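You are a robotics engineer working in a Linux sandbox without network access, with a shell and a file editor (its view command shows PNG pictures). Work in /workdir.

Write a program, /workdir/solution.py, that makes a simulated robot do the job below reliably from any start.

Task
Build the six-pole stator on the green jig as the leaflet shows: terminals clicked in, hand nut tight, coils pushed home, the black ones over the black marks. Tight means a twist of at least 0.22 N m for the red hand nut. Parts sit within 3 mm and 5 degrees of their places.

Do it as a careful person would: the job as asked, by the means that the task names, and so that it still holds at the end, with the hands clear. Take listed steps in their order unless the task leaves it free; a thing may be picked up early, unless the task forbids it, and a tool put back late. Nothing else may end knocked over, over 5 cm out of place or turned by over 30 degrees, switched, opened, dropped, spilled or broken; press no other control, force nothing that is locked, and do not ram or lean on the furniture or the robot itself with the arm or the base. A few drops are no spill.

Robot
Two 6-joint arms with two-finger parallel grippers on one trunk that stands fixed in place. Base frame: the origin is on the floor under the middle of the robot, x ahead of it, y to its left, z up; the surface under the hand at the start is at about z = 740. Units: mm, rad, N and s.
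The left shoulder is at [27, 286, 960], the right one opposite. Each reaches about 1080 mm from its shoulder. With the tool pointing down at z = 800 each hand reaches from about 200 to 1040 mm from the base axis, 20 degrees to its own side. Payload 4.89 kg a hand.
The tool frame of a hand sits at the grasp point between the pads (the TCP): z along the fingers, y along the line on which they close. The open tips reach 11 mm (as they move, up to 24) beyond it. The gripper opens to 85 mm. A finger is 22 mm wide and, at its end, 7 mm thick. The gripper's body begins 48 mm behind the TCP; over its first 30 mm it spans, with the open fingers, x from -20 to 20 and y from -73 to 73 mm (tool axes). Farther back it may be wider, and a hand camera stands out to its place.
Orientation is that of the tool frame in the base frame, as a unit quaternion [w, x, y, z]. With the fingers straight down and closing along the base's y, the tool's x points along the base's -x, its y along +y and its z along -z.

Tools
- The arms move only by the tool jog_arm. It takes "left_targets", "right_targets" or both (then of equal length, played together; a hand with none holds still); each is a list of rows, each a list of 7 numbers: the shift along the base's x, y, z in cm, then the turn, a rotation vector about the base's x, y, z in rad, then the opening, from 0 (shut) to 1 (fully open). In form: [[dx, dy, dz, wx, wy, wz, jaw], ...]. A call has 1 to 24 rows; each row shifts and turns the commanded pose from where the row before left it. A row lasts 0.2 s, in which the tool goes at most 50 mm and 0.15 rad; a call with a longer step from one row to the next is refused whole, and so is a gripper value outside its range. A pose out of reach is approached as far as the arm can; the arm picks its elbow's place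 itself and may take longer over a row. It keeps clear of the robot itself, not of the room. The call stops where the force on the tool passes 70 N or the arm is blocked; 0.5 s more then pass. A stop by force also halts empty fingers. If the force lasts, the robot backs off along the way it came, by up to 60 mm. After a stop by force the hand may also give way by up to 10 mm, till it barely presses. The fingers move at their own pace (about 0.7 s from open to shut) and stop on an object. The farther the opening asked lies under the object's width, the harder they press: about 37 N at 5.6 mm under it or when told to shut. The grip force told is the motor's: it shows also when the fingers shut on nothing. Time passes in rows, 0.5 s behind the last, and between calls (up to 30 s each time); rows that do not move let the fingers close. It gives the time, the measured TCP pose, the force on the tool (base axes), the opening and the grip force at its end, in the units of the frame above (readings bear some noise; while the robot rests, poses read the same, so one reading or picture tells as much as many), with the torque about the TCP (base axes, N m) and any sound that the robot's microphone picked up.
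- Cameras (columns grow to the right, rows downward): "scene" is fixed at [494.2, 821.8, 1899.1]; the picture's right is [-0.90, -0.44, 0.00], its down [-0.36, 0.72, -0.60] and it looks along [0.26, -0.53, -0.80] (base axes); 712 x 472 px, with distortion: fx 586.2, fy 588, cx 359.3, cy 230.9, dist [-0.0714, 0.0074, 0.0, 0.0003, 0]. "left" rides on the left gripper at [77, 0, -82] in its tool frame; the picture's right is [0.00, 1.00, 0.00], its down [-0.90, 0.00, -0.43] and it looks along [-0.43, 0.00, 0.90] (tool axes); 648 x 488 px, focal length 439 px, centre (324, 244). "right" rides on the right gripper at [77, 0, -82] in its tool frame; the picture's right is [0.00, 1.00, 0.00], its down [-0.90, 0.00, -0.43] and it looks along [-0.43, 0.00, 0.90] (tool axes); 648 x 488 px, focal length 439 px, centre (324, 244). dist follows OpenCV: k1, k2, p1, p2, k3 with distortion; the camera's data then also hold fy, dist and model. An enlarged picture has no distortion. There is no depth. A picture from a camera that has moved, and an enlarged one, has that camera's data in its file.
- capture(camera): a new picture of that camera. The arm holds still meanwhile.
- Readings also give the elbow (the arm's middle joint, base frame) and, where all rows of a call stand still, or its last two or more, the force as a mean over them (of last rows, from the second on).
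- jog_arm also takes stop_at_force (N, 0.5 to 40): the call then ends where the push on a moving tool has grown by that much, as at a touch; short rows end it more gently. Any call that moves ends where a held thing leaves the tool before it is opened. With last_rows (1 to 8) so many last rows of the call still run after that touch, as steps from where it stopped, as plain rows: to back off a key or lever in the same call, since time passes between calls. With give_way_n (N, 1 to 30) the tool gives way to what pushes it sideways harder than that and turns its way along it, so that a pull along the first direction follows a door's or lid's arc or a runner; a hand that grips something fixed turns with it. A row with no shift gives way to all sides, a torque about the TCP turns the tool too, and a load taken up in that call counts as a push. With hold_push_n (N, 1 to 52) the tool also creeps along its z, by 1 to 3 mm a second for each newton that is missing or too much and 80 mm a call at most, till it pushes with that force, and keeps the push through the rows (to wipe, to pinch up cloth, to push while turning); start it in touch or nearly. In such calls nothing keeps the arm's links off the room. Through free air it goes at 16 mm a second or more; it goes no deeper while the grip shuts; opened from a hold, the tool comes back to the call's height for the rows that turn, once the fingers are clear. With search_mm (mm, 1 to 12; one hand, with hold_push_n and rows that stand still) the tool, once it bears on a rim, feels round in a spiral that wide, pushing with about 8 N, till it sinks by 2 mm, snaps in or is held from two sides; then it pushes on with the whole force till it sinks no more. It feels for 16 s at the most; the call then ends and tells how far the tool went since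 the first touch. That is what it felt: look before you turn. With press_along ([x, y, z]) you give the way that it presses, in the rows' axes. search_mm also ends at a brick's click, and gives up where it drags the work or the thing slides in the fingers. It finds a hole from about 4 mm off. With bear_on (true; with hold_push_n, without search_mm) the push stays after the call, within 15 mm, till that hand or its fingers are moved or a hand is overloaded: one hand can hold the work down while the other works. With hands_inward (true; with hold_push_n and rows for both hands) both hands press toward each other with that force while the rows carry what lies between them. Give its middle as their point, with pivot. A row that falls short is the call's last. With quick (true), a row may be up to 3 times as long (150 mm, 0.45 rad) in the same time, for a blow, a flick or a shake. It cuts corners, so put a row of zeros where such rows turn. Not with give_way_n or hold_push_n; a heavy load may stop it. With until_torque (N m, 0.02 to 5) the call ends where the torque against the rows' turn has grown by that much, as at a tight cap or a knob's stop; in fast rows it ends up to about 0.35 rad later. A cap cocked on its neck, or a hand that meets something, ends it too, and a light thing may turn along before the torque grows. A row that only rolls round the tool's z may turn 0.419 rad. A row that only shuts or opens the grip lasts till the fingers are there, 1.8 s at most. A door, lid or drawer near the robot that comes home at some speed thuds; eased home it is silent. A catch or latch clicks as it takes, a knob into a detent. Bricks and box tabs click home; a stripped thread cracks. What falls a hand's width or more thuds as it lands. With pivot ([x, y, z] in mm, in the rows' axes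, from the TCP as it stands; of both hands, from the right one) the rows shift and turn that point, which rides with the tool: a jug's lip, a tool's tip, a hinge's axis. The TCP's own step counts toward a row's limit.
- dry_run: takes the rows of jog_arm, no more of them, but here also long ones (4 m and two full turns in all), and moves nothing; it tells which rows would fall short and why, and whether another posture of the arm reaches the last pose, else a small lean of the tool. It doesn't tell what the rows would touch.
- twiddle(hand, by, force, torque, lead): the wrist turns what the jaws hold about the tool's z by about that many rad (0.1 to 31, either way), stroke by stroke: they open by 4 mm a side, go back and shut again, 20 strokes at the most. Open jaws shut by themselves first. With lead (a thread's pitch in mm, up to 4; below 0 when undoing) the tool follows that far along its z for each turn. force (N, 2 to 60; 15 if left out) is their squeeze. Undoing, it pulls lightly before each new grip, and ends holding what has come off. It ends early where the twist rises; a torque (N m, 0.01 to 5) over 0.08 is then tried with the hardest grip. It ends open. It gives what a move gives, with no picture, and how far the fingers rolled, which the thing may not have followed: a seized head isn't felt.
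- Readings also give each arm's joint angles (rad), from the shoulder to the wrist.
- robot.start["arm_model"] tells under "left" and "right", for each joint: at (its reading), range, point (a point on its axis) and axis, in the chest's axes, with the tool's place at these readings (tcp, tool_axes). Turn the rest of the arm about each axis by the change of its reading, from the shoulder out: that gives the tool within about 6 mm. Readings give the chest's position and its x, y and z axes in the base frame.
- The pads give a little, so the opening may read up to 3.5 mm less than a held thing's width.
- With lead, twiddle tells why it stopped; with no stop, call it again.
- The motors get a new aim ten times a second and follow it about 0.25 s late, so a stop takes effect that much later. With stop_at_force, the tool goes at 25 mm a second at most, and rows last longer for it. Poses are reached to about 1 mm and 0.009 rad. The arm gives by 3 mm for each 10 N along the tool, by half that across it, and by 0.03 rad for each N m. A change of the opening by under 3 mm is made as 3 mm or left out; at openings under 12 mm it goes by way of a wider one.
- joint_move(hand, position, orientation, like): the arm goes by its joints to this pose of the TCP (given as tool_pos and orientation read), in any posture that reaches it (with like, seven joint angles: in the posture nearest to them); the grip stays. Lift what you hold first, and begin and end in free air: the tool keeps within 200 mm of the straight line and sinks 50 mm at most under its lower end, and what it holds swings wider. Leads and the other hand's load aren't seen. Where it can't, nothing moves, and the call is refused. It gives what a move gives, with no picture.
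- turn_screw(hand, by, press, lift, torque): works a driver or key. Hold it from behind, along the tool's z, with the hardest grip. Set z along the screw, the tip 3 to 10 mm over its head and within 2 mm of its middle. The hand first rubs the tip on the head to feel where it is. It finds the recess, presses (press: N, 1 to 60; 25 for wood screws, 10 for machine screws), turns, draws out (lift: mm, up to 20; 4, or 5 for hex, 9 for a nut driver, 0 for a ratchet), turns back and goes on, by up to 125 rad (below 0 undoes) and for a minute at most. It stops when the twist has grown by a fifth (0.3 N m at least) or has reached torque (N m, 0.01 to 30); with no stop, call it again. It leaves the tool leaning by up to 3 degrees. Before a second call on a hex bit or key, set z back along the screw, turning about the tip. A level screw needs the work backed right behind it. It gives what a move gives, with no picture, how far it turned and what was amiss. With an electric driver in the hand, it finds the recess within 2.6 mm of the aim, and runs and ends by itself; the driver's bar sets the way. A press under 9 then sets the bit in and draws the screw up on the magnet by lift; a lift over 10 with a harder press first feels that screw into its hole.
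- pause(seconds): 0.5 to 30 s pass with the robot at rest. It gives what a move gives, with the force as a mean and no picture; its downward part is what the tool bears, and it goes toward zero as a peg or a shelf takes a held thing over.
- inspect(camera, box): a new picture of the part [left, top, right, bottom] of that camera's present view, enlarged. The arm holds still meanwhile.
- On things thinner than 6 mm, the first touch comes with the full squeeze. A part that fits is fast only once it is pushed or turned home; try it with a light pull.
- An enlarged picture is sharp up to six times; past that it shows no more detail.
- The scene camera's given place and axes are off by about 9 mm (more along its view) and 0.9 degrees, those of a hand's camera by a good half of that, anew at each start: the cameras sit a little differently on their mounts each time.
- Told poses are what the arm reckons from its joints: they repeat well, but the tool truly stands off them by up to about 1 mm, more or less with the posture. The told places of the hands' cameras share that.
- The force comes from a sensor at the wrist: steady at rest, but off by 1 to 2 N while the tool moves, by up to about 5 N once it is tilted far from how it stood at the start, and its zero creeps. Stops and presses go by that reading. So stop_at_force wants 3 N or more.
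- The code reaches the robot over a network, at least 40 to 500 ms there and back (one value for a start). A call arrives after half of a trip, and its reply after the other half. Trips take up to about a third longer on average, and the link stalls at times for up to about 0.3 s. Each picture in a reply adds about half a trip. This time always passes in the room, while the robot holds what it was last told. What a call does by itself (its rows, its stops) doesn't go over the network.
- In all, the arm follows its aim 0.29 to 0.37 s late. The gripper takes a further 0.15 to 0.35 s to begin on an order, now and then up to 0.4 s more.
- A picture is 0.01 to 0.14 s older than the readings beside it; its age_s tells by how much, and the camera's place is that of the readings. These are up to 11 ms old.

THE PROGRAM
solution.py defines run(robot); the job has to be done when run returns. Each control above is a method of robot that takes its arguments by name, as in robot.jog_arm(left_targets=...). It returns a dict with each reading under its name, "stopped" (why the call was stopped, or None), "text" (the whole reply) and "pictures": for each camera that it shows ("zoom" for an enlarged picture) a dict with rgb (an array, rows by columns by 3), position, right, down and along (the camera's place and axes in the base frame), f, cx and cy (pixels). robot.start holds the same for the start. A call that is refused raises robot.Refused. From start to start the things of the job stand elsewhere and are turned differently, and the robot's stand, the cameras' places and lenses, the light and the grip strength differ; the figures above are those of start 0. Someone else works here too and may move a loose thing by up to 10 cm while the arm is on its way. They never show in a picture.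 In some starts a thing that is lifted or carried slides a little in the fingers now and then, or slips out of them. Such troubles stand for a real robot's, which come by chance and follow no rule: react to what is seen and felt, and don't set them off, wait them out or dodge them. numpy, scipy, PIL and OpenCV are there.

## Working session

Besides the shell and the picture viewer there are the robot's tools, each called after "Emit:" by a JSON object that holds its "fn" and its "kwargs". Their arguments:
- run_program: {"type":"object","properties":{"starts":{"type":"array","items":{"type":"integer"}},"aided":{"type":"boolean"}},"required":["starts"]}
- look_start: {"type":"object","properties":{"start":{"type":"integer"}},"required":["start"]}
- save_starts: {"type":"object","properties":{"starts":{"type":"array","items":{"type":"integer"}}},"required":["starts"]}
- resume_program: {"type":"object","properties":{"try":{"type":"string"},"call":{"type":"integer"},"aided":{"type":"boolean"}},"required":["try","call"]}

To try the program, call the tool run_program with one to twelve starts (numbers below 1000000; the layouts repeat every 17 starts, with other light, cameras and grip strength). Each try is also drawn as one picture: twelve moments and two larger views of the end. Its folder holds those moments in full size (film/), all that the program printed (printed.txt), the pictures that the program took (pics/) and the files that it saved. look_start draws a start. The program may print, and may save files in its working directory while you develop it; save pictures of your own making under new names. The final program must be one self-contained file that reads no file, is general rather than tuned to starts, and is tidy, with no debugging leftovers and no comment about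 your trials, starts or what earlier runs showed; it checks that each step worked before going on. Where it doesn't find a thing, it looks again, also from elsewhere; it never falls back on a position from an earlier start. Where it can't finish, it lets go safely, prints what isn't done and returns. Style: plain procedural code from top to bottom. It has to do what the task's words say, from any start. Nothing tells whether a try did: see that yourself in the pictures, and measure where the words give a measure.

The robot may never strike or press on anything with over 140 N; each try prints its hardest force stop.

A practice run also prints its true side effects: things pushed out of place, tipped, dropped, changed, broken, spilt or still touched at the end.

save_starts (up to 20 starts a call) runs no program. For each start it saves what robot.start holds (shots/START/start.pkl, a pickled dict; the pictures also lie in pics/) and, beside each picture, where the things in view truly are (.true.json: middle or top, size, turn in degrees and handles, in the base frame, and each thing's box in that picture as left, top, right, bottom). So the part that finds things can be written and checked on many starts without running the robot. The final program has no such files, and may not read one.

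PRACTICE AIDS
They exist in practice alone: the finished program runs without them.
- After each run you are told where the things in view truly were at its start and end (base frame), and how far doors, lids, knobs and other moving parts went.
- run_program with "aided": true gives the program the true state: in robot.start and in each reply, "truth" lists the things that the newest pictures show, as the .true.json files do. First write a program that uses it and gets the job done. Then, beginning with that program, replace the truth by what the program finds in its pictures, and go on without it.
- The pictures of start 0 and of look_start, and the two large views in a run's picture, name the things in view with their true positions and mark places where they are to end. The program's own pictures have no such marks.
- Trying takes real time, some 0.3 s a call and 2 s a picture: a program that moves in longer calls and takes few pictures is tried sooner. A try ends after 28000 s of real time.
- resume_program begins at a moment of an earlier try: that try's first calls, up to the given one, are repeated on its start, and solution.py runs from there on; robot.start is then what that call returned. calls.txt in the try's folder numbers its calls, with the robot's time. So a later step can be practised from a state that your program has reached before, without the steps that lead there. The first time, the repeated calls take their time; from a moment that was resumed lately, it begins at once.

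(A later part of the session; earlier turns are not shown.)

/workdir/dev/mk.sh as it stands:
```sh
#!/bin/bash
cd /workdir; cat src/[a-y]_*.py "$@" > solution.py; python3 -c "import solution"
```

```bash
cd /workdir; cat src/i_build.py
```

```text
# ----------------------------------------------------------------------------
# Building. A step gives a part's seat in the jig's frame, the way in the seat's
# frame from which it comes, and at what distances it is let go and first meets
# the work.
# ----------------------------------------------------------------------------

# The nut's pitch, and in N m: the twist at which it counts as seated, the least that passes as tight, and the aim.
NUT_LEAD, NUT_SEATED, NUT_TIGHT, NUT_AIM = 1.25, 0.3, 0.45, 0.75

# The spots about the aim at which a terminal's pin feels for its hole.
DABS = [radius * way for radius, step in ((0, 180), (1.3, 60), (0, 360), (2.5, 30)) for way in headings(0, step)]

# For pressing a part down on its seat: the fingers' opening and the force.
PRESSES = {"pack": (62.0, 10.0), "rivet": (0.0, 12.0), "plate": (38.0, 10.0), "terminal": (0.0, 30.0),
           "collar": (14.0, 10.0)}


def steps():
    def step(kind, seat, release, entry, way=Z):
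        return dict(kind=kind, seat=seat, release=release, entry=entry, way=way)

    def coil(kind, angle):
        return step(kind, spin(angle * DEG) @ pose((38, 0, STACK_TOP / 2)), 7.0, 25.0, X)

    return ([step("pack", pose(k * PACK_HEIGHT * Z), 2.0, MANDREL_TOP - k * PACK_HEIGHT) for k in range(3)]
            + [step("rivet", pose(hole + (STACK_TOP - 20) * Z), 9.0, 20.0) for hole in RIVET_HOLES]
            + [step("plate", pose(STACK_TOP * Z), 0.0, MANDREL_TOP - STACK_TOP)]
            + [step("terminal", pose(hole + (PLATE_TOP - 5) * Z), 0.0, 5.0) for hole in TERMINAL_HOLES]
            + [step("collar", pose(PLATE_TOP * Z), 6.0, STUD_TOP - PLATE_TOP),
               step("nut", pose(COLLAR_TOP * Z), STUD_TOP - COLLAR_TOP - 2, STUD_TOP - COLLAR_TOP)]
            + [coil("black coil", angle) for angle in (0, 180)]
            + [coil("copper coil", angle) for angle in (60, 120, 240, 300)])


def seat_in(view, step, cover):
    """The step's seat as this view shows the work that is to take the part."""
    taker = {"rivet": "pack", "terminal": "plate", "black coil": "pack", "copper coil": "pack"}.get(step["kind"])
    base = [part for part in cell["built"] if part["kind"] == taker][-1:]
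    shape, T = (SHAPES[taker], base[0]["T"]) if base else (JIG, cell["jig"])
    cover = cover + slabs_of([part for part in cell["built"] if not base or part is not base[0]])
    cover += jig_slabs() if base else []
    spread = (1.0, 1.0, 0.5, 0.002, 0.002, 0.02 if base else 0.005)
    found, share = fit([view], shape, T, spread, (1.6, 1.0, 0.6, 0.4, 0.3), cover)
    return (found @ inverse(T) if share > 0.4 else np.eye(4)) @ cell["jig"] @ step["seat"]


def line_up(step, hold):
    """Brings the part just before its seat, by looking at both. Returns the tool's pose for the seated part."""
    hand, kind = hold["hand"], step["kind"]
    variant = pose(-step["way"] * step["release"]) @ inverse(cell["jig"] @ step["seat"]) @ hold["T"]
    before = pose(step["way"] * (step["entry"] + 4.0))
    seat, G = cell["jig"] @ step["seat"], hold["grip"]["G"]
    arrived = travel(hand, within_reach(hand, lifted(seat @ before @ variant @ G)))
    G = true_grip(hold) if arrived and holding(hold) else None
    if G is None:
        return None
    sync(hand)
    for attempt in range(4):
        target = seat @ before @ variant @ G
        if not reachable(hand, target, 0.995):
            return None
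        rise = max(0.0, arms[hand]["aim"][2, 3] - target[2, 3]) if attempt == 0 else 0.0
        if feel_to(hand, [shifted(target, rise * Z), target], 6.0, 5.0) > 3.0 or not holding(hold):
            return None
        view = look(hand, place(seat, MIDDLES[kind] + step["way"] * step["entry"] * 0.7), max(SIZES[kind] + 12, 34))
        T, share = held_pose(view, kind, G)
        if share < 0.45:
            return None
        T = keyed([view], kind, T)
        G = inverse(T) @ view["tool"]
        seat = seat_in(view, step, slabs_of([dict(kind=kind, T=T)]))
        sync(hand)
        miss = inverse(seat @ before @ variant) @ T
        aside = np.linalg.norm(np.cross(miss[:3, 3], variant[:3, :3].T @ step["way"]))
        if aside < 1.2 and gap(miss, np.eye(4))[1] < 2.5 * DEG:
            break
    return seat @ variant @ G


def way_of(step):
    return (cell["jig"] @ step["seat"])[:3, :3] @ step["way"]


def click_in(hold, seated):
    """Dabs a terminal's pin about the aim until it sinks into its hole, then pushes hard. Returns whether it is in."""
    hand, touches = hold["hand"], []
    for spot in DABS:
        T = seated @ pose(spot)
        touches.append(feel_to(hand, [shifted(T, 7 * Z), T], 3.0, 0.6))
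        if not holding(hold):
            break
        if touches[-1] < max(2.0, np.median(touches) - 2.5):
            return feel_to(hand, [shifted(T, -9 * Z)], 26.0, 1.2) > 1.5
        move_by(hand, 3.5 * Z)
    return False


def push_on(step, hold, seated):
    """Moves the held part on to where it can be let go; a tight coil firmly. Returns whether it got there."""
    hand, kind, way = hold["hand"], step["kind"], way_of(step)
    beyond, force = {"plate": (2.0, 6.0), "nut": (4.0, 4.0)}.get(kind, (0.0, 8.0))
    goal = shifted(seated, way * (step["release"] - beyond))
    short = feel_to(hand, [shifted(seated, way * (step["entry"] + 1.0)), goal], force, 1.2) - beyond
    if "coil" in kind and 1.5 <= short < 15.0 and holding(hold):
        short = feel_to(hand, [shifted(goal, -2 * way)], 34.0, 1.2) - 8.0
    return short < (2.5 if kind == "nut" else 1.5)


def slide_in(step, hold):
    """Lines the held part up and slides it on, anew if it catches. Returns whether it got there, still held."""
    for _ in range(3):
        seated = line_up(step, hold)
        if seated is None:
            return False
        there = click_in(hold, seated) if step["kind"] == "terminal" else push_on(step, hold, seated)
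        if there or not holding(hold):
            return holding(hold)
        jog(hold["hand"], [shifted(seated, way_of(step) * (step["entry"] + 4.0))], step=4.0)
    return False


def seated_gap(hand, step):
    """How far the part is short of its seat and how askew, as the hand's camera sees it; None if it doesn't show."""
    kind, nominal = step["kind"], cell["jig"] @ step["seat"]
    view = look(hand, place(nominal, MIDDLES[kind]), max(SIZES[kind] + 12, 34))
    seat = seat_in(view, step, slabs_of([dict(kind=kind, T=nominal)]))
    cover = slabs_of([part for part in cell["built"] if not np.allclose(part["T"], nominal)]) + jig_slabs()
    turns = spins(360) if kind != "nut" else [spin(a * DEG) for a in range(0, 60, 4)]
    guesses = [seat @ pose(step["way"] * d) @ S for d in np.arange(0, step["entry"], 1.5) for S in turns]
    spread = (*(0.3 + 1.2 * step["way"]), 0.02, 0.02, 0.03)
    results = seek(view, SHAPES[kind], guesses, 0.3, 0.4, cover)[:3]
    T, share = best_of(fit([view], SHAPES[kind], T, spread, (1.0, 0.6, 0.4, 0.3), cover, seat[:3, :3])
                       for T in guesses[:1] + [T for _, T in results])
    short = (T - seat)[:3, 3] @ way_of(step)
    askew = math.acos(min(1.0, (T[:3, :3] @ step["way"]) @ (seat[:3, :3] @ step["way"])))
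    return (short, askew) if share > 0.66 and short > -2.0 else None


def look_at_seat(hand, step):
    """Like seated_gap, from where this hand is, if one is given, and then from other sides until the part shows."""
    part = dict(kind=step["kind"], T=cell["jig"] @ step["seat"])
    seen = hand and seated_gap(hand, step)
    for hand, lean, swing in (("left", 0.1, 0.0), ("right", 0.1, 0.0), ("left", 0.4, 1.5), ("left", 0.4, -1.5)):
        T = None if seen else viewing_pose(hand, middle_of(part), 210, 0.0, lean, swing)
        if T is not None and travel(hand, T, FULL_OPENING):
            seen = seated_gap(hand, step)
    return seen


def twist(hand, sense):
    """Turns the nut on (1) or off (-1) until the turning ends by itself. Returns why it did, or ""."""
    arms[hand]["hold"] = None
    torque = NUT_SEATED if sense > 0 else 1.0
    for _ in range(5):
        take_in(cell["robot"].twiddle(hand=hand, by=31 * sense, lead=NUT_LEAD * sense, torque=torque))
        sync(hand)
        arms[hand]["opening"] = opening_of(hand)
        if cell["reply"]["stopped"]:
            break
    return cell["reply"]["stopped"] or ""


def tighten(hand):
    """Turns the seated nut on, step by step, up to the aim or until its lobes part the fingers. Returns its twist.

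    The torque scatters in this grip, so it counts as a mean over three steps.
    """
    arm, opening = arms[hand], arms[hand]["opening"]
    lobes = round(posture(hand, arm["aim"])[1] / (60 * DEG))
    jog(hand, [arm["aim"] @ spin(-lobes * 60 * DEG)])
    zero = cell["reply"][hand + "_wrist_torque"][2]
    set_opening(hand, 0.0)
    torques, widths, reached = [0.0, 0.0], [opening_of(hand)], 0.0
    while reached < NUT_AIM and widths[-1] < min(widths) + 1.2 and len(widths) < 36:
        jog(hand, [arm["aim"] @ spin(2.5 * DEG)], rest=0)
        torques.append(cell["reply"][hand + "_wrist_torque"][2] - zero)
        widths.append(opening_of(hand))
        reached = max(reached, np.mean(torques[-3:]))
    jog(hand, [arm["aim"] @ spin(-1.5 * DEG)])
    set_opening(hand, opening)
    sync(hand)
    return reached


def screw_on(step, hold):
    """Runs the nut down the stud and makes it tight. If it doesn't end up so, takes it off again and returns False."""
    hand = hold["hand"]
    for _ in range(3):
        if "torque asked" not in twist(hand, 1):
            break
        seen = seated_gap(hand, step)
        if seen and seen[0] > 2.0:
            break
        reached = tighten(hand)
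        if reached > NUT_TIGHT:
            print(f"The nut is tightened to {reached:.2f} N m.")
            return True
    twist(hand, -1)
    if lift(hold):
        cell["lead"] = None
    return False


def take_stance(stances, opening, back):
    """Takes a hand to this far back from the roomiest of these poses at the work. Returns both, or None twice."""
    def worth(option):
        room = clearance(surroundings()[0], place(option[1], gripper_points(opening)), 3.0)
        return room - 0.3 * abs(posture(*option)[1]) + (option[0] == "left")

    options = [(hand, T) for hand in HANDS for T in stances if reachable(hand, T) and reachable(hand, shifted(T, back))]
    hand, T = max(options, key=worth, default=(None, None))
    return (hand, T) if hand and travel(hand, shifted(T, back), opening) else (None, None)


def square_stack():
    """Pinches a pole of the loose stack, so that the packs lie flush when the nut clamps them."""
    stances = [cell["jig"] @ S @ pose((42, 0, tip_reach(11) - 2), DOWN) @ R for S in spins(60) for R in spins(180)]
    hand, T = take_stance(stances, 23.0, HOVER * Z)
    if hand:
        if feel_to(hand, [T], step=2.0) < 2.0:
            set_opening(hand, 4.0)
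            set_opening(hand, 23.0)
        move_by(hand, HOVER * Z)
        sync(hand)


def press_home(step, short, harder=0.0):
    """Pushes a coil along its pole, fingers astride the pole, or another part down. Returns the hand or None."""
    kind, seat, way = step["kind"], cell["jig"] @ step["seat"], way_of(step)
    if "coil" in kind:
        opening, force, stances = 16.0, 32.0, [pose((21, 0, tip_reach(16) - 4), DOWN) @ S for S in spins(180)]
    else:
        opening, force = PRESSES[kind]
        above = pose((0, 0, POINTS[kind][:, 2].max() + tip_reach(opening)), DOWN)
        stances = [spin(a * DEG) @ above for a in range(30, 390, 60 if kind == "pack" else 30)]
    hand, T = take_stance([seat @ G for G in stances], opening, way * (short + 6))
    if hand:
        feel_to(hand, [shifted(T, -way * (force + harder) * 0.5)], force + harder, 1.2)
        jog(hand, [shifted(T, way * 4)], step=1.5)
        move_by(hand, (HOVER + 10) * Z)
        sync(hand)
    return hand


def finish(step, hand, home=True):
    """Looks whether the part sits, and presses it if it doesn't, or isn't known to be home. Returns whether it sits."""
    kind = step["kind"]
    for pressed in range(3):
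        seen = look_at_seat(hand, step)
        if not seen:
            return False
        short, askew = seen
        home = cell["snapped"] or pressed == 2 if kind == "terminal" else home or pressed
        lenient = pressed == 2 or kind in ("rivet", "nut")
        if home and short < (2.3 if lenient else 1.2) and askew < (4.5 if lenient else 2.5) * DEG:
            return True
        hand = pressed < 2 and kind != "nut" and press_home(step, max(short, 1.0 if home else 3.0), 8.0 * pressed)
        if not hand:
            return False


def seat_part(step, hold):
    """Brings the held part into its seat and makes it fast. Returns whether it sits."""
    hand, kind = hold["hand"], step["kind"]
    if not slide_in(step, hold):
        if arms[hand]["hold"]:
            cell["failed"].append(hold["T"] @ hold["grip"]["G"])
            return False
        fell_in = kind != "nut" and math.dist(cell["lead"][:2], (cell["jig"] @ step["seat"])[:2, 3]) < 35
        return fell_in and finish(step, None, "coil" not in kind)
    cell["lead"] = cell["jig"][:3, 3]
    if kind == "nut" and not screw_on(step, hold):
        return False
    let_go(hold)
    if "coil" in kind:
        hand = press_home(step, step["release"] + 6) or hand
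    return finish(step, hand)


def try_step(step):
    """Finds a part for the step and builds it in, or moves it to where that can be done.

    Returns whether it sits, or None if there is no such part to be found.
    """
    part = find_part(step["kind"])
    if part is None:
        return None
    use, how = plan(part, step)
    if use is None:
        part["share"] = 0.6
    elif use == "nudge":
        nudge(part, how)
    elif pick_up(part, how[0]):
        if use == "build":
            return (len(how) == 2 or hand_over(*how)) and seat_part(step, how[-1])
        set_down(how[1])
    return False


def do_step(step):
    """Tries the step anew after any mishap, as long as a part is to be found. Returns whether the part sits."""
    cell.update(record=views_of_work(), failed=[], snapped=False)
    for _ in range(14):
        try:
            done = try_step(step)
        except cell["robot"].Refused:
            done = False
        free_hands()
        if done:
            T = cell["jig"] @ step["seat"]
            cell["built"].append(dict(kind=step["kind"], T=T, step=step, snapped=cell["snapped"]))
            cell["lead"] = None
        if done or done is None:
            return bool(done)
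    return False


def undo_step(sides):
    """Takes the last part off the work and sets it down with one of these sides up. Returns whether it is off."""
    part = dict(cell["built"].pop(), rise=0.0)
    cell["failed"] = []
    for _ in range(3):
        holds = best_shift(part, surroundings(), sides)
        if holds and pick_up(part, holds[0]):
            set_down(holds[1])
            free_hands()
            return True
        if not look_at_seat(None, part["step"]):
            return True
    cell["built"].append(part)
    return False


def build():
    """Does the steps in their order, as far as it gets, and then checks the coils, which sit loosely, once more.

    The plate looks the same from both sides. If the first terminal won't click, the plate is upside down: it is
    taken off again and stood on its edge, leaning so that it comes to lie on its other face.
    """
    to_do, turn_overs = steps(), 0
    while len(cell["built"]) < len(to_do):
        step = to_do[len(cell["built"])]
        if step["kind"] == "nut":
            square_stack()
        if not do_step(step):
            return
        upside_down = step["kind"] == "terminal" and not cell["snapped"] and cell["built"][-2]["kind"] == "plate"
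        if upside_down and turn_overs < 3 and undo_step(SET_DOWN["terminal"]):
            undo_step([unit([0, side, -0.45]) for side in (1, -1)])
            turn_overs += 1
    for coil in [part for part in cell["built"] if "coil" in part["kind"]]:
        if not finish(coil["step"], None):
            cell["built"] = [part for part in cell["built"] if part is not coil]
            do_step(coil["step"])


def left_over():
    """What isn't done, in words."""
    missing = collections.Counter(step["kind"] for step in steps())
    missing -= collections.Counter(part["kind"] for part in cell["built"])
    return ([f"{count} x {kind} not fitted" for kind, count in missing.items()]
            + ["a terminal not clicked in" for part in cell["built"]
               if part["kind"] == "terminal" and not part["snapped"]])


def run(robot):
    set_up(robot)
    try:
        if locate_jig():
            survey()
            build()
        else:
            print("The jig wasn't found.")
    except robot.Refused as refusal:
        print(f"A call was refused: {refusal}")
        free_hands()
    for hand in HANDS:
        park(hand)
    print("Not done: " + "; ".join(left_over()) if left_over() else "The stator is built.")
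```

```bash
cd /workdir; cat dev/res.sh; dev/res.sh 056_start127 9; tail -5 runs/056_start127/printed.txt | cut -c1-200
```

```text
#!/bin/bash
# res.sh RUN STEP [UNTIL] [extra.py...]: solution.py that resumes before that step; prints the call number
cd /workdir; python3 - "$@" <<'P'
import sys,pickle,base64
b=open(f'runs/{sys.argv[1]}/st/{int(sys.argv[2]):02d}.pkl','rb').read()
open('/tmp/res.py','w').write(f"\nimport base64\nRESUME=base64.b64decode('{base64.b64encode(b).decode()}')\nUNTIL={sys.argv[3] if len(sys.argv)>3 else 99}\n")
print('call',pickle.loads(b)['calls'])
P
dev/mk.sh dev/dbg.py /tmp/res.py "${@:4}"
call 325
Not done: 1 x terminal not fitted; 1 x collar not fitted; 1 x nut not fitted; 2 x black coil not fitted; 4 x copper coil not fitted
```

```bash
cd /workdir; dev/res.sh 056_start127 9 10
```

```text
call 325
```

Emit:
{"fn": "resume_program", "kwargs": {"try": "056_start127", "call": 325, "aided": true}}

```text
start 127: the program ran to its end; ended at 1158 s after 110 calls; force stops 0; side effects: none; picture: runs/057_start127/film.png
truly, at the start (base frame, mm): lamination pack middle [740.0, 285.0, 756.0], turned -78.0 degrees; lamination pack middle [770.0, 430.0, 756.0], turned -110.0 degrees; lamination pack middle [890.0, 345.0, 756.0], turned -82.0 degrees; copper rivet middle [756.0, -120.0, 752.0], turned 108.0 degrees; copper rivet middle [860.0, 184.0, 752.0], turned -53.0 degrees; copper rivet middle [965.0, 457.0, 752.0], turned -69.0 degrees; copper coil middle [950.0, -261.0, 754.0], turned -46.0 degrees; copper coil middle [901.0, 91.0, 754.0], turned 143.0 degrees; black coil middle [941.0, 9.0, 754.0], turned 10.0 degrees; copper coil middle [846.0, -139.0, 754.0], turned -159.0 degrees; copper coil middle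 [606.0, -117.0, 754.0], turned -54.0 degrees; black coil middle [643.0, -257.0, 754.0], turned 5.0 degrees; terminal plate middle [806.0, -262.0, 757.0], turned -74.0 degrees; clamp collar middle [894.0, -200.0, 750.0], turned 59.0 degrees; brass terminal middle [862.0, 242.0, 744.0], turned -67.0 degrees; brass terminal middle [963.0, -115.0, 744.0], turned 121.0 degrees
truly, at the end (base frame, mm): lamination pack middle [770.0, 100.0, 787.0], turned -90.0 degrees; lamination pack middle [769.0, 100.0, 782.0], turned -90.0 degrees; lamination pack middle [770.0, 100.0, 791.0], turned -90.0 degrees; copper rivet middle [760.0, 81.0, 786.0], turned 165.0 degrees; copper rivet middle [759.0, 118.0, 786.0], turned -81.0 degrees; copper rivet middle [791.0, 100.0, 786.0], turned -82.0 degrees; copper coil middle [950.0, -261.0, 754.0], turned -46.0 degrees; copper coil middle [901.0, 91.0, 754.0], turned 143.0 degrees; black coil middle [941.0, 9.0, 754.0], turned 10.0 degrees; copper coil middle [846.0, -139.0, 754.0], turned -159.0 degrees; copper coil middle [606.0, -117.0, 754.0], turned -54.0 degrees; black coil middle [643.0, -257.0, 754.0], turned 5.0 degrees; terminal plate middle [770.0, 100.0, 797.0], turned -90.0 degrees; clamp collar middle [894.0, -200.0, 750.0], turned 59.0 degrees; brass terminal middle [781.0, 81.0, 804.0], turned 150.0 degrees; brass terminal middle [748.0, 100.0, 804.0], turned 121.0 degrees
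The stator is built.
```

```bash
cd /workdir; python3 dev/sum.py runs/057_start127/ | cut -c1-170 | head -40; dev/mk.sh; awk 'length>120' src/*.py; sed -n 1,40p solution.py; grep -n "open(\|print(\|truth\|pickle" solution.py
```

```text
== runs/057_start127/ The stator is built.
 L36 [0:terminal] < best_nudge {} cpu44
 L37 [0:terminal] ! plan <terminal [987.9 -45.8 745.5] up[1. 0. 0.] s1.00 rise-0.45> rel [ 217. -145.  -36.] nudge pl/0340.pkl
 L38 [0:terminal] > nudge <terminal [987.9 -45.8 745.5] up[1. 0. 0.] s1.00 rise-0.45> {} t=816.9 call=340
 L43 [0:terminal] > search terminal [987.89 -89.82 745.49] t=869.6 call=345
 L69 [0:terminal] < best_nudge {} cpu53
 L70 [0:terminal] ! plan <terminal [988.7 -77.6 745.5] up[ 1. -0.  0.] s1.00 rise-0.46> rel [ 218. -177.  -36.] nudge pl/0353.pk
 L71 [0:terminal] > nudge <terminal [988.7 -77.6 745.5] up[ 1. -0.  0.] s1.00 rise-0.46> {} t=883.5 call=353
 L77 [0:terminal] > search terminal [ 988.66 -121.63  745.49] t=937.3 call=359
 L103 [0:terminal] < best_nudge {} cpu73
 L104 [0:terminal] ! plan <terminal [986.7 -90.8 745.5] up[ 1. -0.  0.] s1.00 rise-0.13> rel [ 216. -190.  -36.] nudge pl/0367.pk
 L105 [0:terminal] > nudge <terminal [986.7 -90.8 745.5] up[ 1. -0.  0.] s1.00 rise-0.13> {} t=951.2 call=367
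 L110 [0:terminal] > search terminal [ 986.73 -134.82  745.49] t=1003.7 call=372
 L226 [0:terminal] < seated_gap (1.97, 0.01) cpu0
"""Builds the six-pole stator on the green jig.

The hand cameras find the jig and the parts by matching the edges of their known shapes. The parts go on in the
leaflet's order: packs, rivets, plate, terminals, collar, nut, black coils, copper coils. Each is looked at in the
fingers, slid on by feel and looked at in its seat. A part that was moved or dropped is searched for and taken anew.
"""

import collections
import functools
import itertools
import math

import cv2
import numpy as np
from scipy.ndimage import gaussian_filter, maximum_filter1d
from scipy.optimize import least_squares
from scipy.spatial.transform import Rotation

# ----------------------------------------------------------------------------
# Poses are 4 x 4 matrices; lengths are in mm, angles in rad.
# ----------------------------------------------------------------------------

X, Y, Z = np.eye(3)
DOWN = np.diag([-1.0, 1.0, -1.0])
DEG = math.pi / 180


def dot(a, b):
    return np.einsum("...i,...i->...", a, b)


def unit(v):
    v = np.asarray(v, float)
    return v / np.sqrt(dot(v, v) + 1e-24)[..., None]


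def turn(vector):
    return cv2.Rodrigues(np.asarray(vector, float))[0]


698:            print(f"The {hand} hand has lost or missed a {arms[hand]['hold']['kind']}.")
2205:            print(f"The nut is tightened to {reached:.2f} N m.")
2382:            print("The jig wasn't found.")
2384:        print(f"A call was refused: {refusal}")
2388:    print("Not done: " + "; ".join(left_over()) if left_over() else "The stator is built.")
```

Emit:
{"fn": "run_program", "kwargs": {"starts": [210,211,212,213,214,215,216,217,218,219]}}

```text
start 210: the program ran to its end; ended at 1879 s after 700 calls; force stops 0; side effects: none; picture: runs/058_start210/film.png
truly, at the start (base frame, mm): lamination pack middle [740.0, 185.0, 756.0], turned -78.0 degrees; lamination pack middle [770.0, 330.0, 756.0], turned -110.0 degrees; lamination pack middle [890.0, 245.0, 756.0], turned -82.0 degrees; copper rivet middle [702.0, -211.0, 752.0], turned 39.0 degrees; copper rivet middle [844.0, 106.0, 752.0], turned 48.0 degrees; copper rivet middle [932.0, 163.0, 752.0], turned -130.0 degrees; copper coil middle [877.0, -349.0, 754.0], turned -117.0 degrees; copper coil middle [977.0, -246.0, 754.0], turned 74.0 degrees; black coil middle [695.0, -335.0, 754.0], turned -147.0 degrees; copper coil middle [568.0, 61.0, 754.0], turned 139.0 degrees; copper coil middle [915.0, -9.0, 754.0], turned -173.0 degrees; black coil middle [904.0, -71.0, 754.0], turned 100.0 degrees; terminal plate middle [805.0, -360.0, 757.0], turned -75.0 degrees; clamp collar middle [788.0, -129.0, 750.0], turned -78.0 degrees; brass terminal middle [984.0, -332.0, 744.0], turned -172.0 degrees; brass terminal middle [877.0, 4.0, 744.0], turned 64.0 degrees
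truly, at the end (base frame, mm): lamination pack middle [770.0, 0.0, 787.0], turned -90.0 degrees; lamination pack middle [770.0, 0.0, 782.0], turned -90.0 degrees; lamination pack middle [770.0, 0.0, 791.0], turned -90.0 degrees; copper rivet middle [791.0, 0.0, 786.0], turned 42.0 degrees; copper rivet middle [759.0, -18.0, 786.0], turned 87.0 degrees; copper rivet middle [759.0, 18.0, 786.0], turned -153.0 degrees; copper coil middle [803.0, 18.0, 786.0], turned -150.0 degrees; copper coil middle [737.0, 18.0, 786.0], turned -30.0 degrees; black coil middle [770.0, -38.0, 786.0], turned -90.0 degrees; copper coil middle [803.0, -19.0, 786.0], turned 150.0 degrees; copper coil middle [737.0, -19.0, 786.0], turned -150.0 degrees; black coil middle [771.0, 38.0, 786.0], turned 90.0 degrees; terminal plate middle [770.0, 0.0, 797.0], turned -90.0 degrees; clamp collar middle [769.0, 0.0, 810.0], turned -85.0 degrees; brass terminal middle [780.0, -19.0, 804.0], turned -175.0 degrees; brass terminal middle [781.0, 19.0, 804.0], turned -169.0 degrees
The nut is tightened to 0.72 N m.
The stator is built.

start 211: the program ran to its end; ended at 1760 s after 696 calls; force stops 0; side effects: none; picture: runs/058_start211/film.png
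truly, at the start (base frame, mm): lamination pack middle [790.0, 385.0, 756.0], turned -78.0 degrees; lamination pack middle [820.0, 530.0, 756.0], turned -110.0 degrees; lamination pack middle [940.0, 445.0, 756.0], turned -82.0 degrees; copper rivet middle [871.0, 336.0, 752.0], turned -57.0 degrees; copper rivet middle [710.0, 184.0, 752.0], turned -105.0 degrees; copper rivet middle [940.0, 45.0, 757.0], turned 33.0 degrees; copper coil middle [967.0, -263.0, 754.0], turned 29.0 degrees; copper coil middle [694.0, 297.0, 754.0], turned 25.0 degrees; black coil middle [972.0, 193.0, 754.0], turned -164.0 degrees; copper coil middle [861.0, 23.0, 754.0], turned -167.0 degrees; copper coil middle [699.0, 60.0, 754.0], turned 89.0 degrees; black coil middle [898.0, -78.0, 754.0], turned -122.0 degrees; terminal plate middle [855.0, -160.0, 757.0], turned -75.0 degrees; clamp collar middle [660.0, -84.0, 750.0], turned 117.0 degrees; brass terminal middle [818.0, 42.0, 744.0], turned -131.0 degrees; brass terminal middle [910.0, 333.0, 744.0], turned -26.0 degrees
truly, at the end (base frame, mm): lamination pack middle [820.0, 200.0, 787.0], turned -90.0 degrees; lamination pack middle [820.0, 200.0, 782.0], turned -90.0 degrees; lamination pack middle [820.0, 200.0, 791.0], turned -90.0 degrees; copper rivet middle [809.0, 218.0, 786.0], turned -96.0 degrees; copper rivet middle [809.0, 182.0, 786.0], turned 83.0 degrees; copper coil middle [787.0, 219.0, 786.0], turned -30.0 degrees; copper coil middle [787.0, 181.0, 786.0], turned 30.0 degrees; black coil middle [820.0, 162.0, 786.0], turned -90.0 degrees; copper coil middle [853.0, 181.0, 786.0], turned 150.0 degrees; copper coil middle [853.0, 219.0, 786.0], turned -150.0 degrees; black coil middle [820.0, 238.0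, 786.0], turned 90.0 degrees; terminal plate middle [820.0, 200.0, 797.0], turned -89.0 degrees; clamp collar middle [820.0, 200.0, 810.0], turned 141.0 degrees; brass terminal middle [798.0, 199.0, 804.0], turned -175.0 degrees; brass terminal middle [831.0, 181.0, 804.0], turned 116.0 degrees; brass terminal middle [830.0, 219.0, 804.0], turned -151.0 degrees
The nut is tightened to 0.75 N m.
The stator is built.

start 212: the program ran to its end; ended at 1940 s after 695 calls; force stops 0; side effects: none; picture: runs/058_start212/film.png
truly, at the start (base frame, mm): lamination pack middle [740.0, 285.0, 756.0], turned -78.0 degrees; lamination pack middle [770.0, 430.0, 756.0], turned -110.0 degrees; lamination pack middle [890.0, 345.0, 756.0], turned -82.0 degrees; copper rivet middle [756.0, -120.0, 752.0], turned 108.0 degrees; copper rivet middle [860.0, 184.0, 752.0], turned -53.0 degrees; copper rivet middle [965.0, 457.0, 752.0], turned -69.0 degrees; copper coil middle [950.0, -261.0, 754.0], turned -46.0 degrees; copper coil middle [901.0, 91.0, 754.0], turned 143.0 degrees; black coil middle [941.0, 9.0, 754.0], turned 10.0 degrees; copper coil middle [846.0, -139.0, 754.0], turned -159.0 degrees; copper coil middle [606.0, -117.0, 754.0], turned -54.0 degrees; black coil middle [643.0, -257.0, 754.0], turned 5.0 degrees; terminal plate middle [806.0, -262.0, 757.0], turned -74.0 degrees; clamp collar middle [894.0, -200.0, 750.0], turned 59.0 degrees; brass terminal middle [862.0, 242.0, 744.0], turned -67.0 degrees; brass terminal middle [963.0, -115.0, 744.0], turned 122.0 degrees
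truly, at the end (base frame, mm): lamination pack middle [770.0, 100.0, 791.0], turned -90.0 degrees; lamination pack middle [770.0, 100.0, 782.0], turned -90.0 degrees; lamination pack middle [770.0, 100.0, 787.0], turned -90.0 degrees; copper rivet middle [791.0, 100.0, 786.0], turned 123.0 degrees; copper rivet middle [759.0, 118.0, 786.0], turned -73.0 degrees; copper rivet middle [759.0, 82.0, 786.0], turned -21.0 degrees; copper coil middle [737.0, 119.0, 786.0], turned -30.0 degrees; copper coil middle [803.0, 80.0, 786.0], turned 150.0 degrees; black coil middle [770.0, 62.0, 786.0], turned 90.0 degrees; copper coil middle [737.0, 81.0, 786.0], turned -150.0 degrees; copper coil middle [803.0, 119.0, 786.0], turned 30.0 degrees; black coil middle [770.0, 138.0, 786.0], turned -90.0 degrees; terminal plate middle [770.0, 100.0, 797.0], turned -91.0 degrees; clamp collar middle [770.0, 100.0, 810.0], turned 85.0 degrees; brass terminal middle [781.0, 118.0, 804.0], turned 101.0 degrees; brass terminal middle [780.0, 81.0, 804.0], turned 135.0 degrees
The nut is tightened to 0.62 N m.
The stator is built.

start 213: the program ran to its end; ended at 1828 s after 673 calls; force stops 0; side effects: none; picture: runs/058_start213/film.png
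truly, at the start (base frame, mm): lamination pack middle [590.0, 335.0, 756.0], turned -78.0 degrees; lamination pack middle [620.0, 480.0, 756.0], turned -110.0 degrees; lamination pack middle [740.0, 395.0, 756.0], turned -82.0 degrees; copper rivet middle [510.0, 201.0, 752.0], turned -119.0 degrees; copper rivet middle [608.0, -80.0, 752.0], turned -144.0 degrees; copper rivet middle [813.0, 14.0, 752.0], turned -175.0 degrees; copper coil middle [507.0, -88.0, 754.0], turned 113.0 degrees; copper coil middle [738.0, -166.0, 754.0], turned -93.0 degrees; black coil middle [799.0, -47.0, 754.0], turned 8.0 degrees; copper coil middle [708.0, 292.0, 754.0], turned -70.0 degrees; copper coil middle [717.0, -326.0, 754.0], turned -105.0 degrees; black coil middle [616.0, 18.0, 754.0], turned 33.0 degrees; terminal plate middle [655.0, -210.0, 757.0], turned -75.0 degrees; clamp collar middle [454.0, -159.0, 750.0], turned 56.0 degrees; brass terminal middle [631.0, -39.0, 744.0], turned 83.0 degrees; brass terminal middle [475.0, 125.0, 744.0], turned -170.0 degrees
truly, at the end (base frame, mm): lamination pack middle [620.0, 150.0, 787.0], turned -90.0 degrees; lamination pack middle [620.0, 150.0, 782.0], turned -90.0 degrees; lamination pack middle [620.0, 150.0, 791.0], turned -90.0 degrees; copper rivet middle [609.0, 168.0, 786.0], turned -128.0 degrees; copper rivet middle [641.0, 150.0, 786.0], turned -115.0 degrees; copper rivet middle [609.0, 132.0, 786.0], turned -120.0 degrees; copper coil middle [587.0, 169.0, 786.0], turned 150.0 degrees; copper coil middle [653.0, 169.0, 786.0], turned -150.0 degrees; black coil middle [620.0, 188.0, 786.0], turned -90.0 degrees; copper coil middle [654.0, 131.0, 786.0], turned -30.0 degrees; copper coil middle [587.0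, 131.0, 786.0], turned -150.0 degrees; black coil middle [620.0, 111.0, 786.0], turned -90.0 degrees; terminal plate middle [620.0, 150.0, 797.0], turned -90.0 degrees; clamp collar middle [619.0, 150.0, 810.0], turned 88.0 degrees; brass terminal middle [631.0, 131.0, 804.0], turned 149.0 degrees; brass terminal middle [598.0, 150.0, 804.0], turned 123.0 degrees
The left hand has lost or missed a pack.
The right hand has lost or missed a terminal.
The nut is tightened to 0.76 N m.
The stator is built.

start 214: the program ran to its end; ended at 1954 s after 719 calls; force stops 0; side effects: none; picture: runs/058_start214/film.png
truly, at the start (base frame, mm): lamination pack middle [790.0, 335.0, 756.0], turned -78.0 degrees; lamination pack middle [820.0, 480.0, 756.0], turned -110.0 degrees; lamination pack middle [940.0, 395.0, 756.0], turned -82.0 degrees; copper rivet middle [709.0, 279.0, 752.0], turned -64.0 degrees; copper rivet middle [899.0, 167.0, 752.0], turned -108.0 degrees; copper rivet middle [860.0, -107.0, 752.0], turned -22.0 degrees; copper coil middle [859.0, 10.0, 754.0], turned -3.0 degrees; copper coil middle [637.0, 168.0, 754.0], turned -111.0 degrees; black coil middle [942.0, -248.0, 754.0], turned -14.0 degrees; copper coil middle [676.0, 51.0, 754.0], turned 43.0 degrees; copper coil middle [699.0, 128.0, 754.0], turned -70.0 degrees; black coil middle [923.0, 77.0, 754.0], turned -26.0 degrees; terminal plate middle [855.0, -210.0, 757.0], turned -75.0 degrees; clamp collar middle [674.0, -92.0, 750.0], turned -105.0 degrees; brass terminal middle [905.0, 252.0, 744.0], turned -161.0 degrees; brass terminal middle [987.0, 55.0, 744.0], turned 83.0 degrees
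truly, at the end (base frame, mm): lamination pack middle [820.0, 150.0, 791.0], turned -90.0 degrees; lamination pack middle [820.0, 149.0, 782.0], turned -90.0 degrees; lamination pack middle [820.0, 150.0, 787.0], turned -90.0 degrees; copper rivet middle [810.0, 168.0, 786.0], turned -79.0 degrees; copper rivet middle [809.0, 131.0, 786.0], turned -83.0 degrees; copper coil middle [854.0, 131.0, 786.0], turned -30.0 degrees; copper coil middle [854.0, 168.0, 786.0], turned -150.0 degrees; black coil middle [820.0, 188.0, 786.0], turned -90.0 degrees; copper coil middle [787.0, 169.0, 786.0], turned -30.0 degrees; copper coil middle [787.0, 131.0, 786.0], turned 30.0 degrees; black coil middle [820.0, 111.0, 786.0], turned -90.0 degrees; terminal plate middle [820.0, 150.0, 797.0], turned -90.0 degrees; clamp collar middle [820.0, 150.0, 810.0], turned -93.0 degrees; brass terminal middle [798.0, 150.0, 804.0], turned -180.0 degrees; brass terminal middle [830.0, 131.0, 804.0], turned 105.0 degrees; brass terminal middle [831.0, 168.0, 804.0], turned -150.0 degrees
The nut is tightened to 0.78 N m.
The stator is built.

start 215: the program ran to its end; ended at 2013 s after 779 calls; force stops 0; side effects: none; picture: runs/058_start215/film.png
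truly, at the start (base frame, mm): lamination pack middle [690.0, 385.0, 756.0], turned -78.0 degrees; lamination pack middle [720.0, 530.0, 756.0], turned -110.0 degrees; lamination pack middle [840.0, 445.0, 756.0], turned -82.0 degrees; copper rivet middle [604.0, 390.0, 752.0], turned -93.0 degrees; copper rivet middle [915.0, 122.0, 752.0], turned -93.0 degrees; copper rivet middle [917.0, 81.0, 752.0], turned 152.0 degrees; copper coil middle [757.0, 71.0, 754.0], turned -173.0 degrees; copper coil middle [886.0, -86.0, 754.0], turned -47.0 degrees; black coil middle [654.0, 21.0, 754.0], turned -101.0 degrees; copper coil middle [589.0, 200.0, 754.0], turned -120.0 degrees; copper coil middle [803.0, 350.0, 754.0], turned -47.0 degrees; black coil middle [639.0, -104.0, 754.0], turned 90.0 degrees; terminal plate middle [755.0, -160.0, 757.0], turned -75.0 degrees; clamp collar middle [768.0, -82.0, 750.0], turned 91.0 degrees; brass terminal middle [721.0, -36.0, 744.0], turned 30.0 degrees; brass terminal middle [818.0, -94.0, 744.0], turned -173.0 degrees
truly, at the end (base frame, mm): lamination pack middle [720.0, 200.0, 787.0], turned -90.0 degrees; lamination pack middle [720.0, 200.0, 782.0], turned -90.0 degrees; lamination pack middle [720.0, 200.0, 791.0], turned -90.0 degrees; copper rivet middle [709.0, 218.0, 786.0], turned -141.0 degrees; copper rivet middle [741.0, 200.0, 786.0], turned -73.0 degrees; copper rivet middle [709.0, 182.0, 786.0], turned -144.0 degrees; copper coil middle [687.0, 181.0, 786.0], turned -150.0 degrees; copper coil middle [687.0, 219.0, 786.0], turned -30.0 degrees; black coil middle [720.0, 162.0, 786.0], turned -90.0 degrees; copper coil middle [754.0, 181.0, 786.0], turned -30.0 degrees; copper coil middle [753.0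, 219.0, 786.0], turned 30.0 degrees; black coil middle [721.0, 238.0, 786.0], turned 90.0 degrees; terminal plate middle [720.0, 200.0, 797.0], turned -89.0 degrees; clamp collar middle [720.0, 200.0, 810.0], turned 125.0 degrees; brass terminal middle [698.0, 200.0, 804.0], turned 154.0 degrees; brass terminal middle [731.0, 182.0, 804.0], turned -162.0 degrees
The left hand has lost or missed a rivet.
The left hand has lost or missed a terminal.
The left hand has lost or missed a terminal.
The nut is tightened to 0.63 N m.
The left hand has lost or missed a copper coil.
The stator is built.

start 216: the program ran to its end; ended at 1670 s after 662 calls; force stops 0; side effects: none; picture: runs/058_start216/film.png
truly, at the start (base frame, mm): lamination pack middle [740.0, 285.0, 756.0], turned -78.0 degrees; lamination pack middle [770.0, 430.0, 756.0], turned -110.0 degrees; lamination pack middle [890.0, 345.0, 756.0], turned -82.0 degrees; copper rivet middle [870.0, 201.0, 752.0], turned -28.0 degrees; copper rivet middle [852.0, 25.0, 752.0], turned -140.0 degrees; copper rivet middle [625.0, 73.0, 752.0], turned -40.0 degrees; copper coil middle [890.0, -239.0, 754.0], turned -30.0 degrees; copper coil middle [573.0, -21.0, 754.0], turned -65.0 degrees; black coil middle [774.0, -21.0, 754.0], turned -53.0 degrees; copper coil middle [906.0, -315.0, 754.0], turned 19.0 degrees; copper coil middle [827.0, -168.0, 754.0], turned 97.0 degrees; black coil middle [928.0, -174.0, 754.0], turned -94.0 degrees; terminal plate middle [805.0, -260.0, 757.0], turned -75.0 degrees; clamp collar middle [898.0, 38.0, 750.0], turned 51.0 degrees; brass terminal middle [850.0, -56.0, 749.0], turned -86.0 degrees; brass terminal middle [900.0, 104.0,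 744.0], turned -83.0 degrees
truly, at the end (base frame, mm): lamination pack middle [770.0, 100.0, 787.0], turned -90.0 degrees; lamination pack middle [770.0, 100.0, 782.0], turned -90.0 degrees; lamination pack middle [770.0, 100.0, 791.0], turned -90.0 degrees; copper rivet middle [759.0, 81.0, 786.0], turned 31.0 degrees; copper rivet middle [759.0, 118.0, 786.0], turned -42.0 degrees; copper coil middle [803.0, 81.0, 786.0], turned -30.0 degrees; copper coil middle [737.0, 81.0, 786.0], turned 30.0 degrees; black coil middle [770.0, 62.0, 786.0], turned -90.0 degrees; copper coil middle [737.0, 119.0, 786.0], turned -30.0 degrees; black coil middle [770.0, 138.0, 786.0], turned 90.0 degrees; terminal plate middle [770.0, 100.0, 797.0], turned -91.0 degrees; clamp collar middle [770.0, 100.0, 810.0], turned 71.0 degrees; brass terminal middle [748.0, 100.0, 804.0], turned -177.0 degrees; brass terminal middle [780.0, 81.0, 804.0], turned 144.0 degrees; red hand nut middle [770.0, 100.0, 830.0], turned 68.0 degrees
The nut is tightened to 0.78 N m.
The stator is built.

start 217: the program ran to its end; ended at 1684 s after 691 calls; force stops 0; side effects: none; picture: runs/058_start217/film.png
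truly, at the start (base frame, mm): lamination pack middle [640.0, 235.0, 756.0], turned -78.0 degrees; lamination pack middle [670.0, 380.0, 756.0], turned -110.0 degrees; lamination pack middle [790.0, 295.0, 756.0], turned -82.0 degrees; copper rivet middle [914.0, 289.0, 752.0], turned -110.0 degrees; copper rivet middle [471.0, 13.0, 752.0], turned -85.0 degrees; copper rivet middle [615.0, -137.0, 752.0], turned 136.0 degrees; copper coil middle [764.0, 149.0, 754.0], turned 10.0 degrees; copper coil middle [555.0, 28.0, 754.0], turned 101.0 degrees; black coil middle [691.0, -102.0, 754.0], turned -133.0 degrees; copper coil middle [423.0, -217.0, 754.0], turned 151.0 degrees; copper coil middle [471.0, 120.0, 754.0], turned 157.0 degrees; black coil middle [823.0, -224.0, 754.0], turned -137.0 degrees; terminal plate middle [705.0, -310.0, 757.0], turned -75.0 degrees; clamp collar middle [792.0, 57.0, 750.0], turned 36.0 degrees; brass terminal middle [527.0, 68.0, 744.0], turned -172.0 degrees; brass terminal middle [835.0, -319.0, 744.0], turned 178.0 degrees
truly, at the end (base frame, mm): lamination pack middle [670.0, 50.0, 791.0], turned -90.0 degrees; lamination pack middle [670.0, 50.0, 782.0], turned -90.0 degrees; lamination pack middle [670.0, 50.0, 787.0], turned -90.0 degrees; copper rivet middle [659.0, 31.0, 786.0], turned -26.0 degrees; copper rivet middle [659.0, 68.0, 786.0], turned 141.0 degrees; copper coil middle [703.0, 69.0, 786.0], turned 30.0 degrees; copper coil middle [637.0, 31.0, 786.0], turned -150.0 degrees; black coil middle [670.0, 88.0, 786.0], turned 90.0 degrees; copper coil middle [637.0, 69.0, 786.0], turned 150.0 degrees; copper coil middle [703.0, 31.0, 786.0], turned 150.0 degrees; black coil middle [670.0, 12.0, 786.0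], turned -90.0 degrees; terminal plate middle [670.0, 50.0, 797.0], turned -90.0 degrees; clamp collar middle [670.0, 50.0, 810.0], turned 37.0 degrees; brass terminal middle [648.0, 49.0, 804.0], turned 163.0 degrees; brass terminal middle [681.0, 31.0, 804.0], turned 152.0 degrees; red hand nut middle [670.0, 50.0, 830.0], turned -172.0 degrees
The left hand has lost or missed a pack.
The right hand has lost or missed a nut.
The nut is tightened to 0.79 N m.
The stator is built.

start 218: the program ran to its end; ended at 1629 s after 636 calls; force stops 0; side effects: none; picture: runs/058_start218/film.png
truly, at the start (base frame, mm): lamination pack middle [640.0, 235.0, 756.0], turned -78.0 degrees; lamination pack middle [670.0, 380.0, 756.0], turned -110.0 degrees; lamination pack middle [790.0, 295.0, 756.0], turned -82.0 degrees; copper rivet middle [810.0, 121.0, 757.0], turned -46.0 degrees; copper rivet middle [757.0, 178.0, 752.0], turned -60.0 degrees; copper rivet middle [849.0, -127.0, 752.0], turned 131.0 degrees; copper coil middle [677.0, -227.0, 754.0], turned -140.0 degrees; copper coil middle [615.0, -86.0, 754.0], turned 108.0 degrees; black coil middle [685.0, -106.0, 754.0], turned -159.0 degrees; copper coil middle [545.0, 96.0, 754.0], turned 15.0 degrees; copper coil middle [626.0, -217.0, 754.0], turned 77.0 degrees; black coil middle [595.0, -291.0, 754.0], turned -16.0 degrees; terminal plate middle [705.0, -310.0, 757.0], turned -75.0 degrees; clamp collar middle [574.0, -348.0, 750.0], turned 163.0 degrees; brass terminal middle [604.0, -401.0, 744.0], turned -1.0 degrees; brass terminal middle [635.0, 133.0, 744.0], turned 175.0 degrees
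truly, at the end (base frame, mm): lamination pack middle [670.0, 50.0, 791.0], turned -90.0 degrees; lamination pack middle [670.0, 50.0, 782.0], turned -90.0 degrees; lamination pack middle [670.0, 50.0, 787.0], turned -90.0 degrees; copper rivet middle [659.0, 68.0, 786.0], turned -55.0 degrees; copper rivet middle [660.0, 32.0, 786.0], turned -7.0 degrees; copper rivet middle [691.0, 50.0, 786.0], turned 132.0 degrees; copper coil middle [637.0, 31.0, 786.0], turned -150.0 degrees; copper coil middle [704.0, 32.0, 786.0], turned 150.0 degrees; black coil middle [670.0, 88.0, 786.0], turned 90.0 degrees; copper coil middle [637.0, 68.0, 786.0], turned -30.0 degrees; copper coil middle [703.0, 69.0, 786.0], turned -150.0 degrees; black coil middle [670.0, 12.0, 786.0], turned -90.0 degrees; terminal plate middle [670.0, 50.0, 797.0], turned -90.0 degrees; clamp collar middle [670.0, 50.0, 810.0], turned -160.0 degrees; brass terminal middle [680.0, 31.0, 804.0], turned 148.0 degrees; brass terminal middle [648.0, 50.0, 804.0], turned 147.0 degrees
The nut is tightened to 0.76 N m.
The stator is built.

start 219: the program ran to its end; ended at 1707 s after 668 calls; force stops 0; side effects: none; picture: runs/058_start219/film.png
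truly, at the start (base frame, mm): lamination pack middle [740.0, 335.0, 756.0], turned -78.0 degrees; lamination pack middle [770.0, 480.0, 756.0], turned -110.0 degrees; lamination pack middle [890.0, 395.0, 756.0], turned -82.0 degrees; copper rivet middle [878.0, 182.0, 752.0], turned -126.0 degrees; copper rivet middle [670.0, 163.0, 752.0], turned 136.0 degrees; copper rivet middle [908.0, 141.0, 752.0], turned -95.0 degrees; copper coil middle [744.0, -59.0, 754.0], turned -78.0 degrees; copper coil middle [598.0, -5.0, 754.0], turned -87.0 degrees; black coil middle [687.0, -112.0, 754.0], turned 137.0 degrees; copper coil middle [653.0, 12.0, 754.0], turned 160.0 degrees; copper coil middle [825.0, -284.0, 754.0], turned 96.0 degrees; black coil middle [886.0, -177.0, 754.0], turned 169.0 degrees; terminal plate middle [805.0, -210.0, 757.0], turned -75.0 degrees; clamp collar middle [899.0, 98.0, 750.0], turned -137.0 degrees; brass terminal middle [646.0, 119.0, 744.0], turned -89.0 degrees; brass terminal middle [636.0, 195.0, 744.0], turned -89.0 degrees
truly, at the end (base frame, mm): lamination pack middle [770.0, 150.0, 791.0], turned -90.0 degrees; lamination pack middle [770.0, 150.0, 782.0], turned -90.0 degrees; lamination pack middle [770.0, 150.0, 787.0], turned -90.0 degrees; copper rivet middle [759.0, 131.0, 786.0], turned -68.0 degrees; copper rivet middle [760.0, 168.0, 786.0], turned 94.0 degrees; copper coil middle [737.0, 131.0, 786.0], turned 30.0 degrees; copper coil middle [737.0, 168.0, 786.0], turned -30.0 degrees; black coil middle [770.0, 111.0, 786.0], turned 90.0 degrees; copper coil middle [803.0, 169.0, 786.0], turned -150.0 degrees; copper coil middle [804.0, 131.0, 786.0], turned 150.0 degrees; black coil middle [771.0, 188.0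, 786.0], turned 90.0 degrees; terminal plate middle [770.0, 149.0, 797.0], turned -90.0 degrees; clamp collar middle [770.0, 150.0, 810.0], turned -132.0 degrees; brass terminal middle [781.0, 168.0, 804.0], turned -123.0 degrees; brass terminal middle [748.0, 150.0, 804.0], turned 168.0 degrees; red hand nut middle [770.0, 150.0, 830.0], turned 127.0 degrees
The nut is tightened to 0.76 N m.
The stator is built.
```

```bash
cd /workdir; cp solution.py dev/old/final_v12.py; md5sum solution.py; cat dev/endpics.py; python3 dev/endpics.py /tmp/e.png runs/058_start*; ls runs/058_start210 runs/058_start210/film
```

```text
d190c8d2c806c0b328bc56ea29eb332d  solution.py
"""Montage of the last close-ups of each run (the final coil checks show the whole stator)."""
import sys, glob
sys.path.insert(0,'dev')
from PIL import Image, ImageDraw
runs=sys.argv[2:]
W,H=324,244
per=3
cols=2
im=Image.new('RGB',(W*per*cols,H*((len(runs)+cols-1)//cols)))
for i,r in enumerate(runs):
    fs=sorted(glob.glob(r.rstrip('/')+'/pics/*_zoom.png'),key=lambda f:int(f.split('/')[-1].split('_')[0]))
    for j,f in enumerate([fs[-6],fs[-5],fs[-1]]):
        p=Image.open(f).convert('RGB').resize((W,H),Image.LANCZOS)
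        ImageDraw.Draw(p).text((3,3),r.rstrip('/').split('/')[-1]+' '+f.split('/')[-1],fill=(255,0,255))
        im.paste(p,(((i%cols)*per+j)*W,(i//cols)*H))
im.save(sys.argv[1])
runs/058_start210:
calls.txt
film
film.png
pics
printed.txt
solution.py

runs/058_start210/film:
00_0s.png
01_53s.png
02_110s.png
03_178s.png
04_292s.png
05_413s.png
06_636s.png
07_879s.png
08_1087s.png
09_1345s.png
10_1662s.png
11_1879s.png
```

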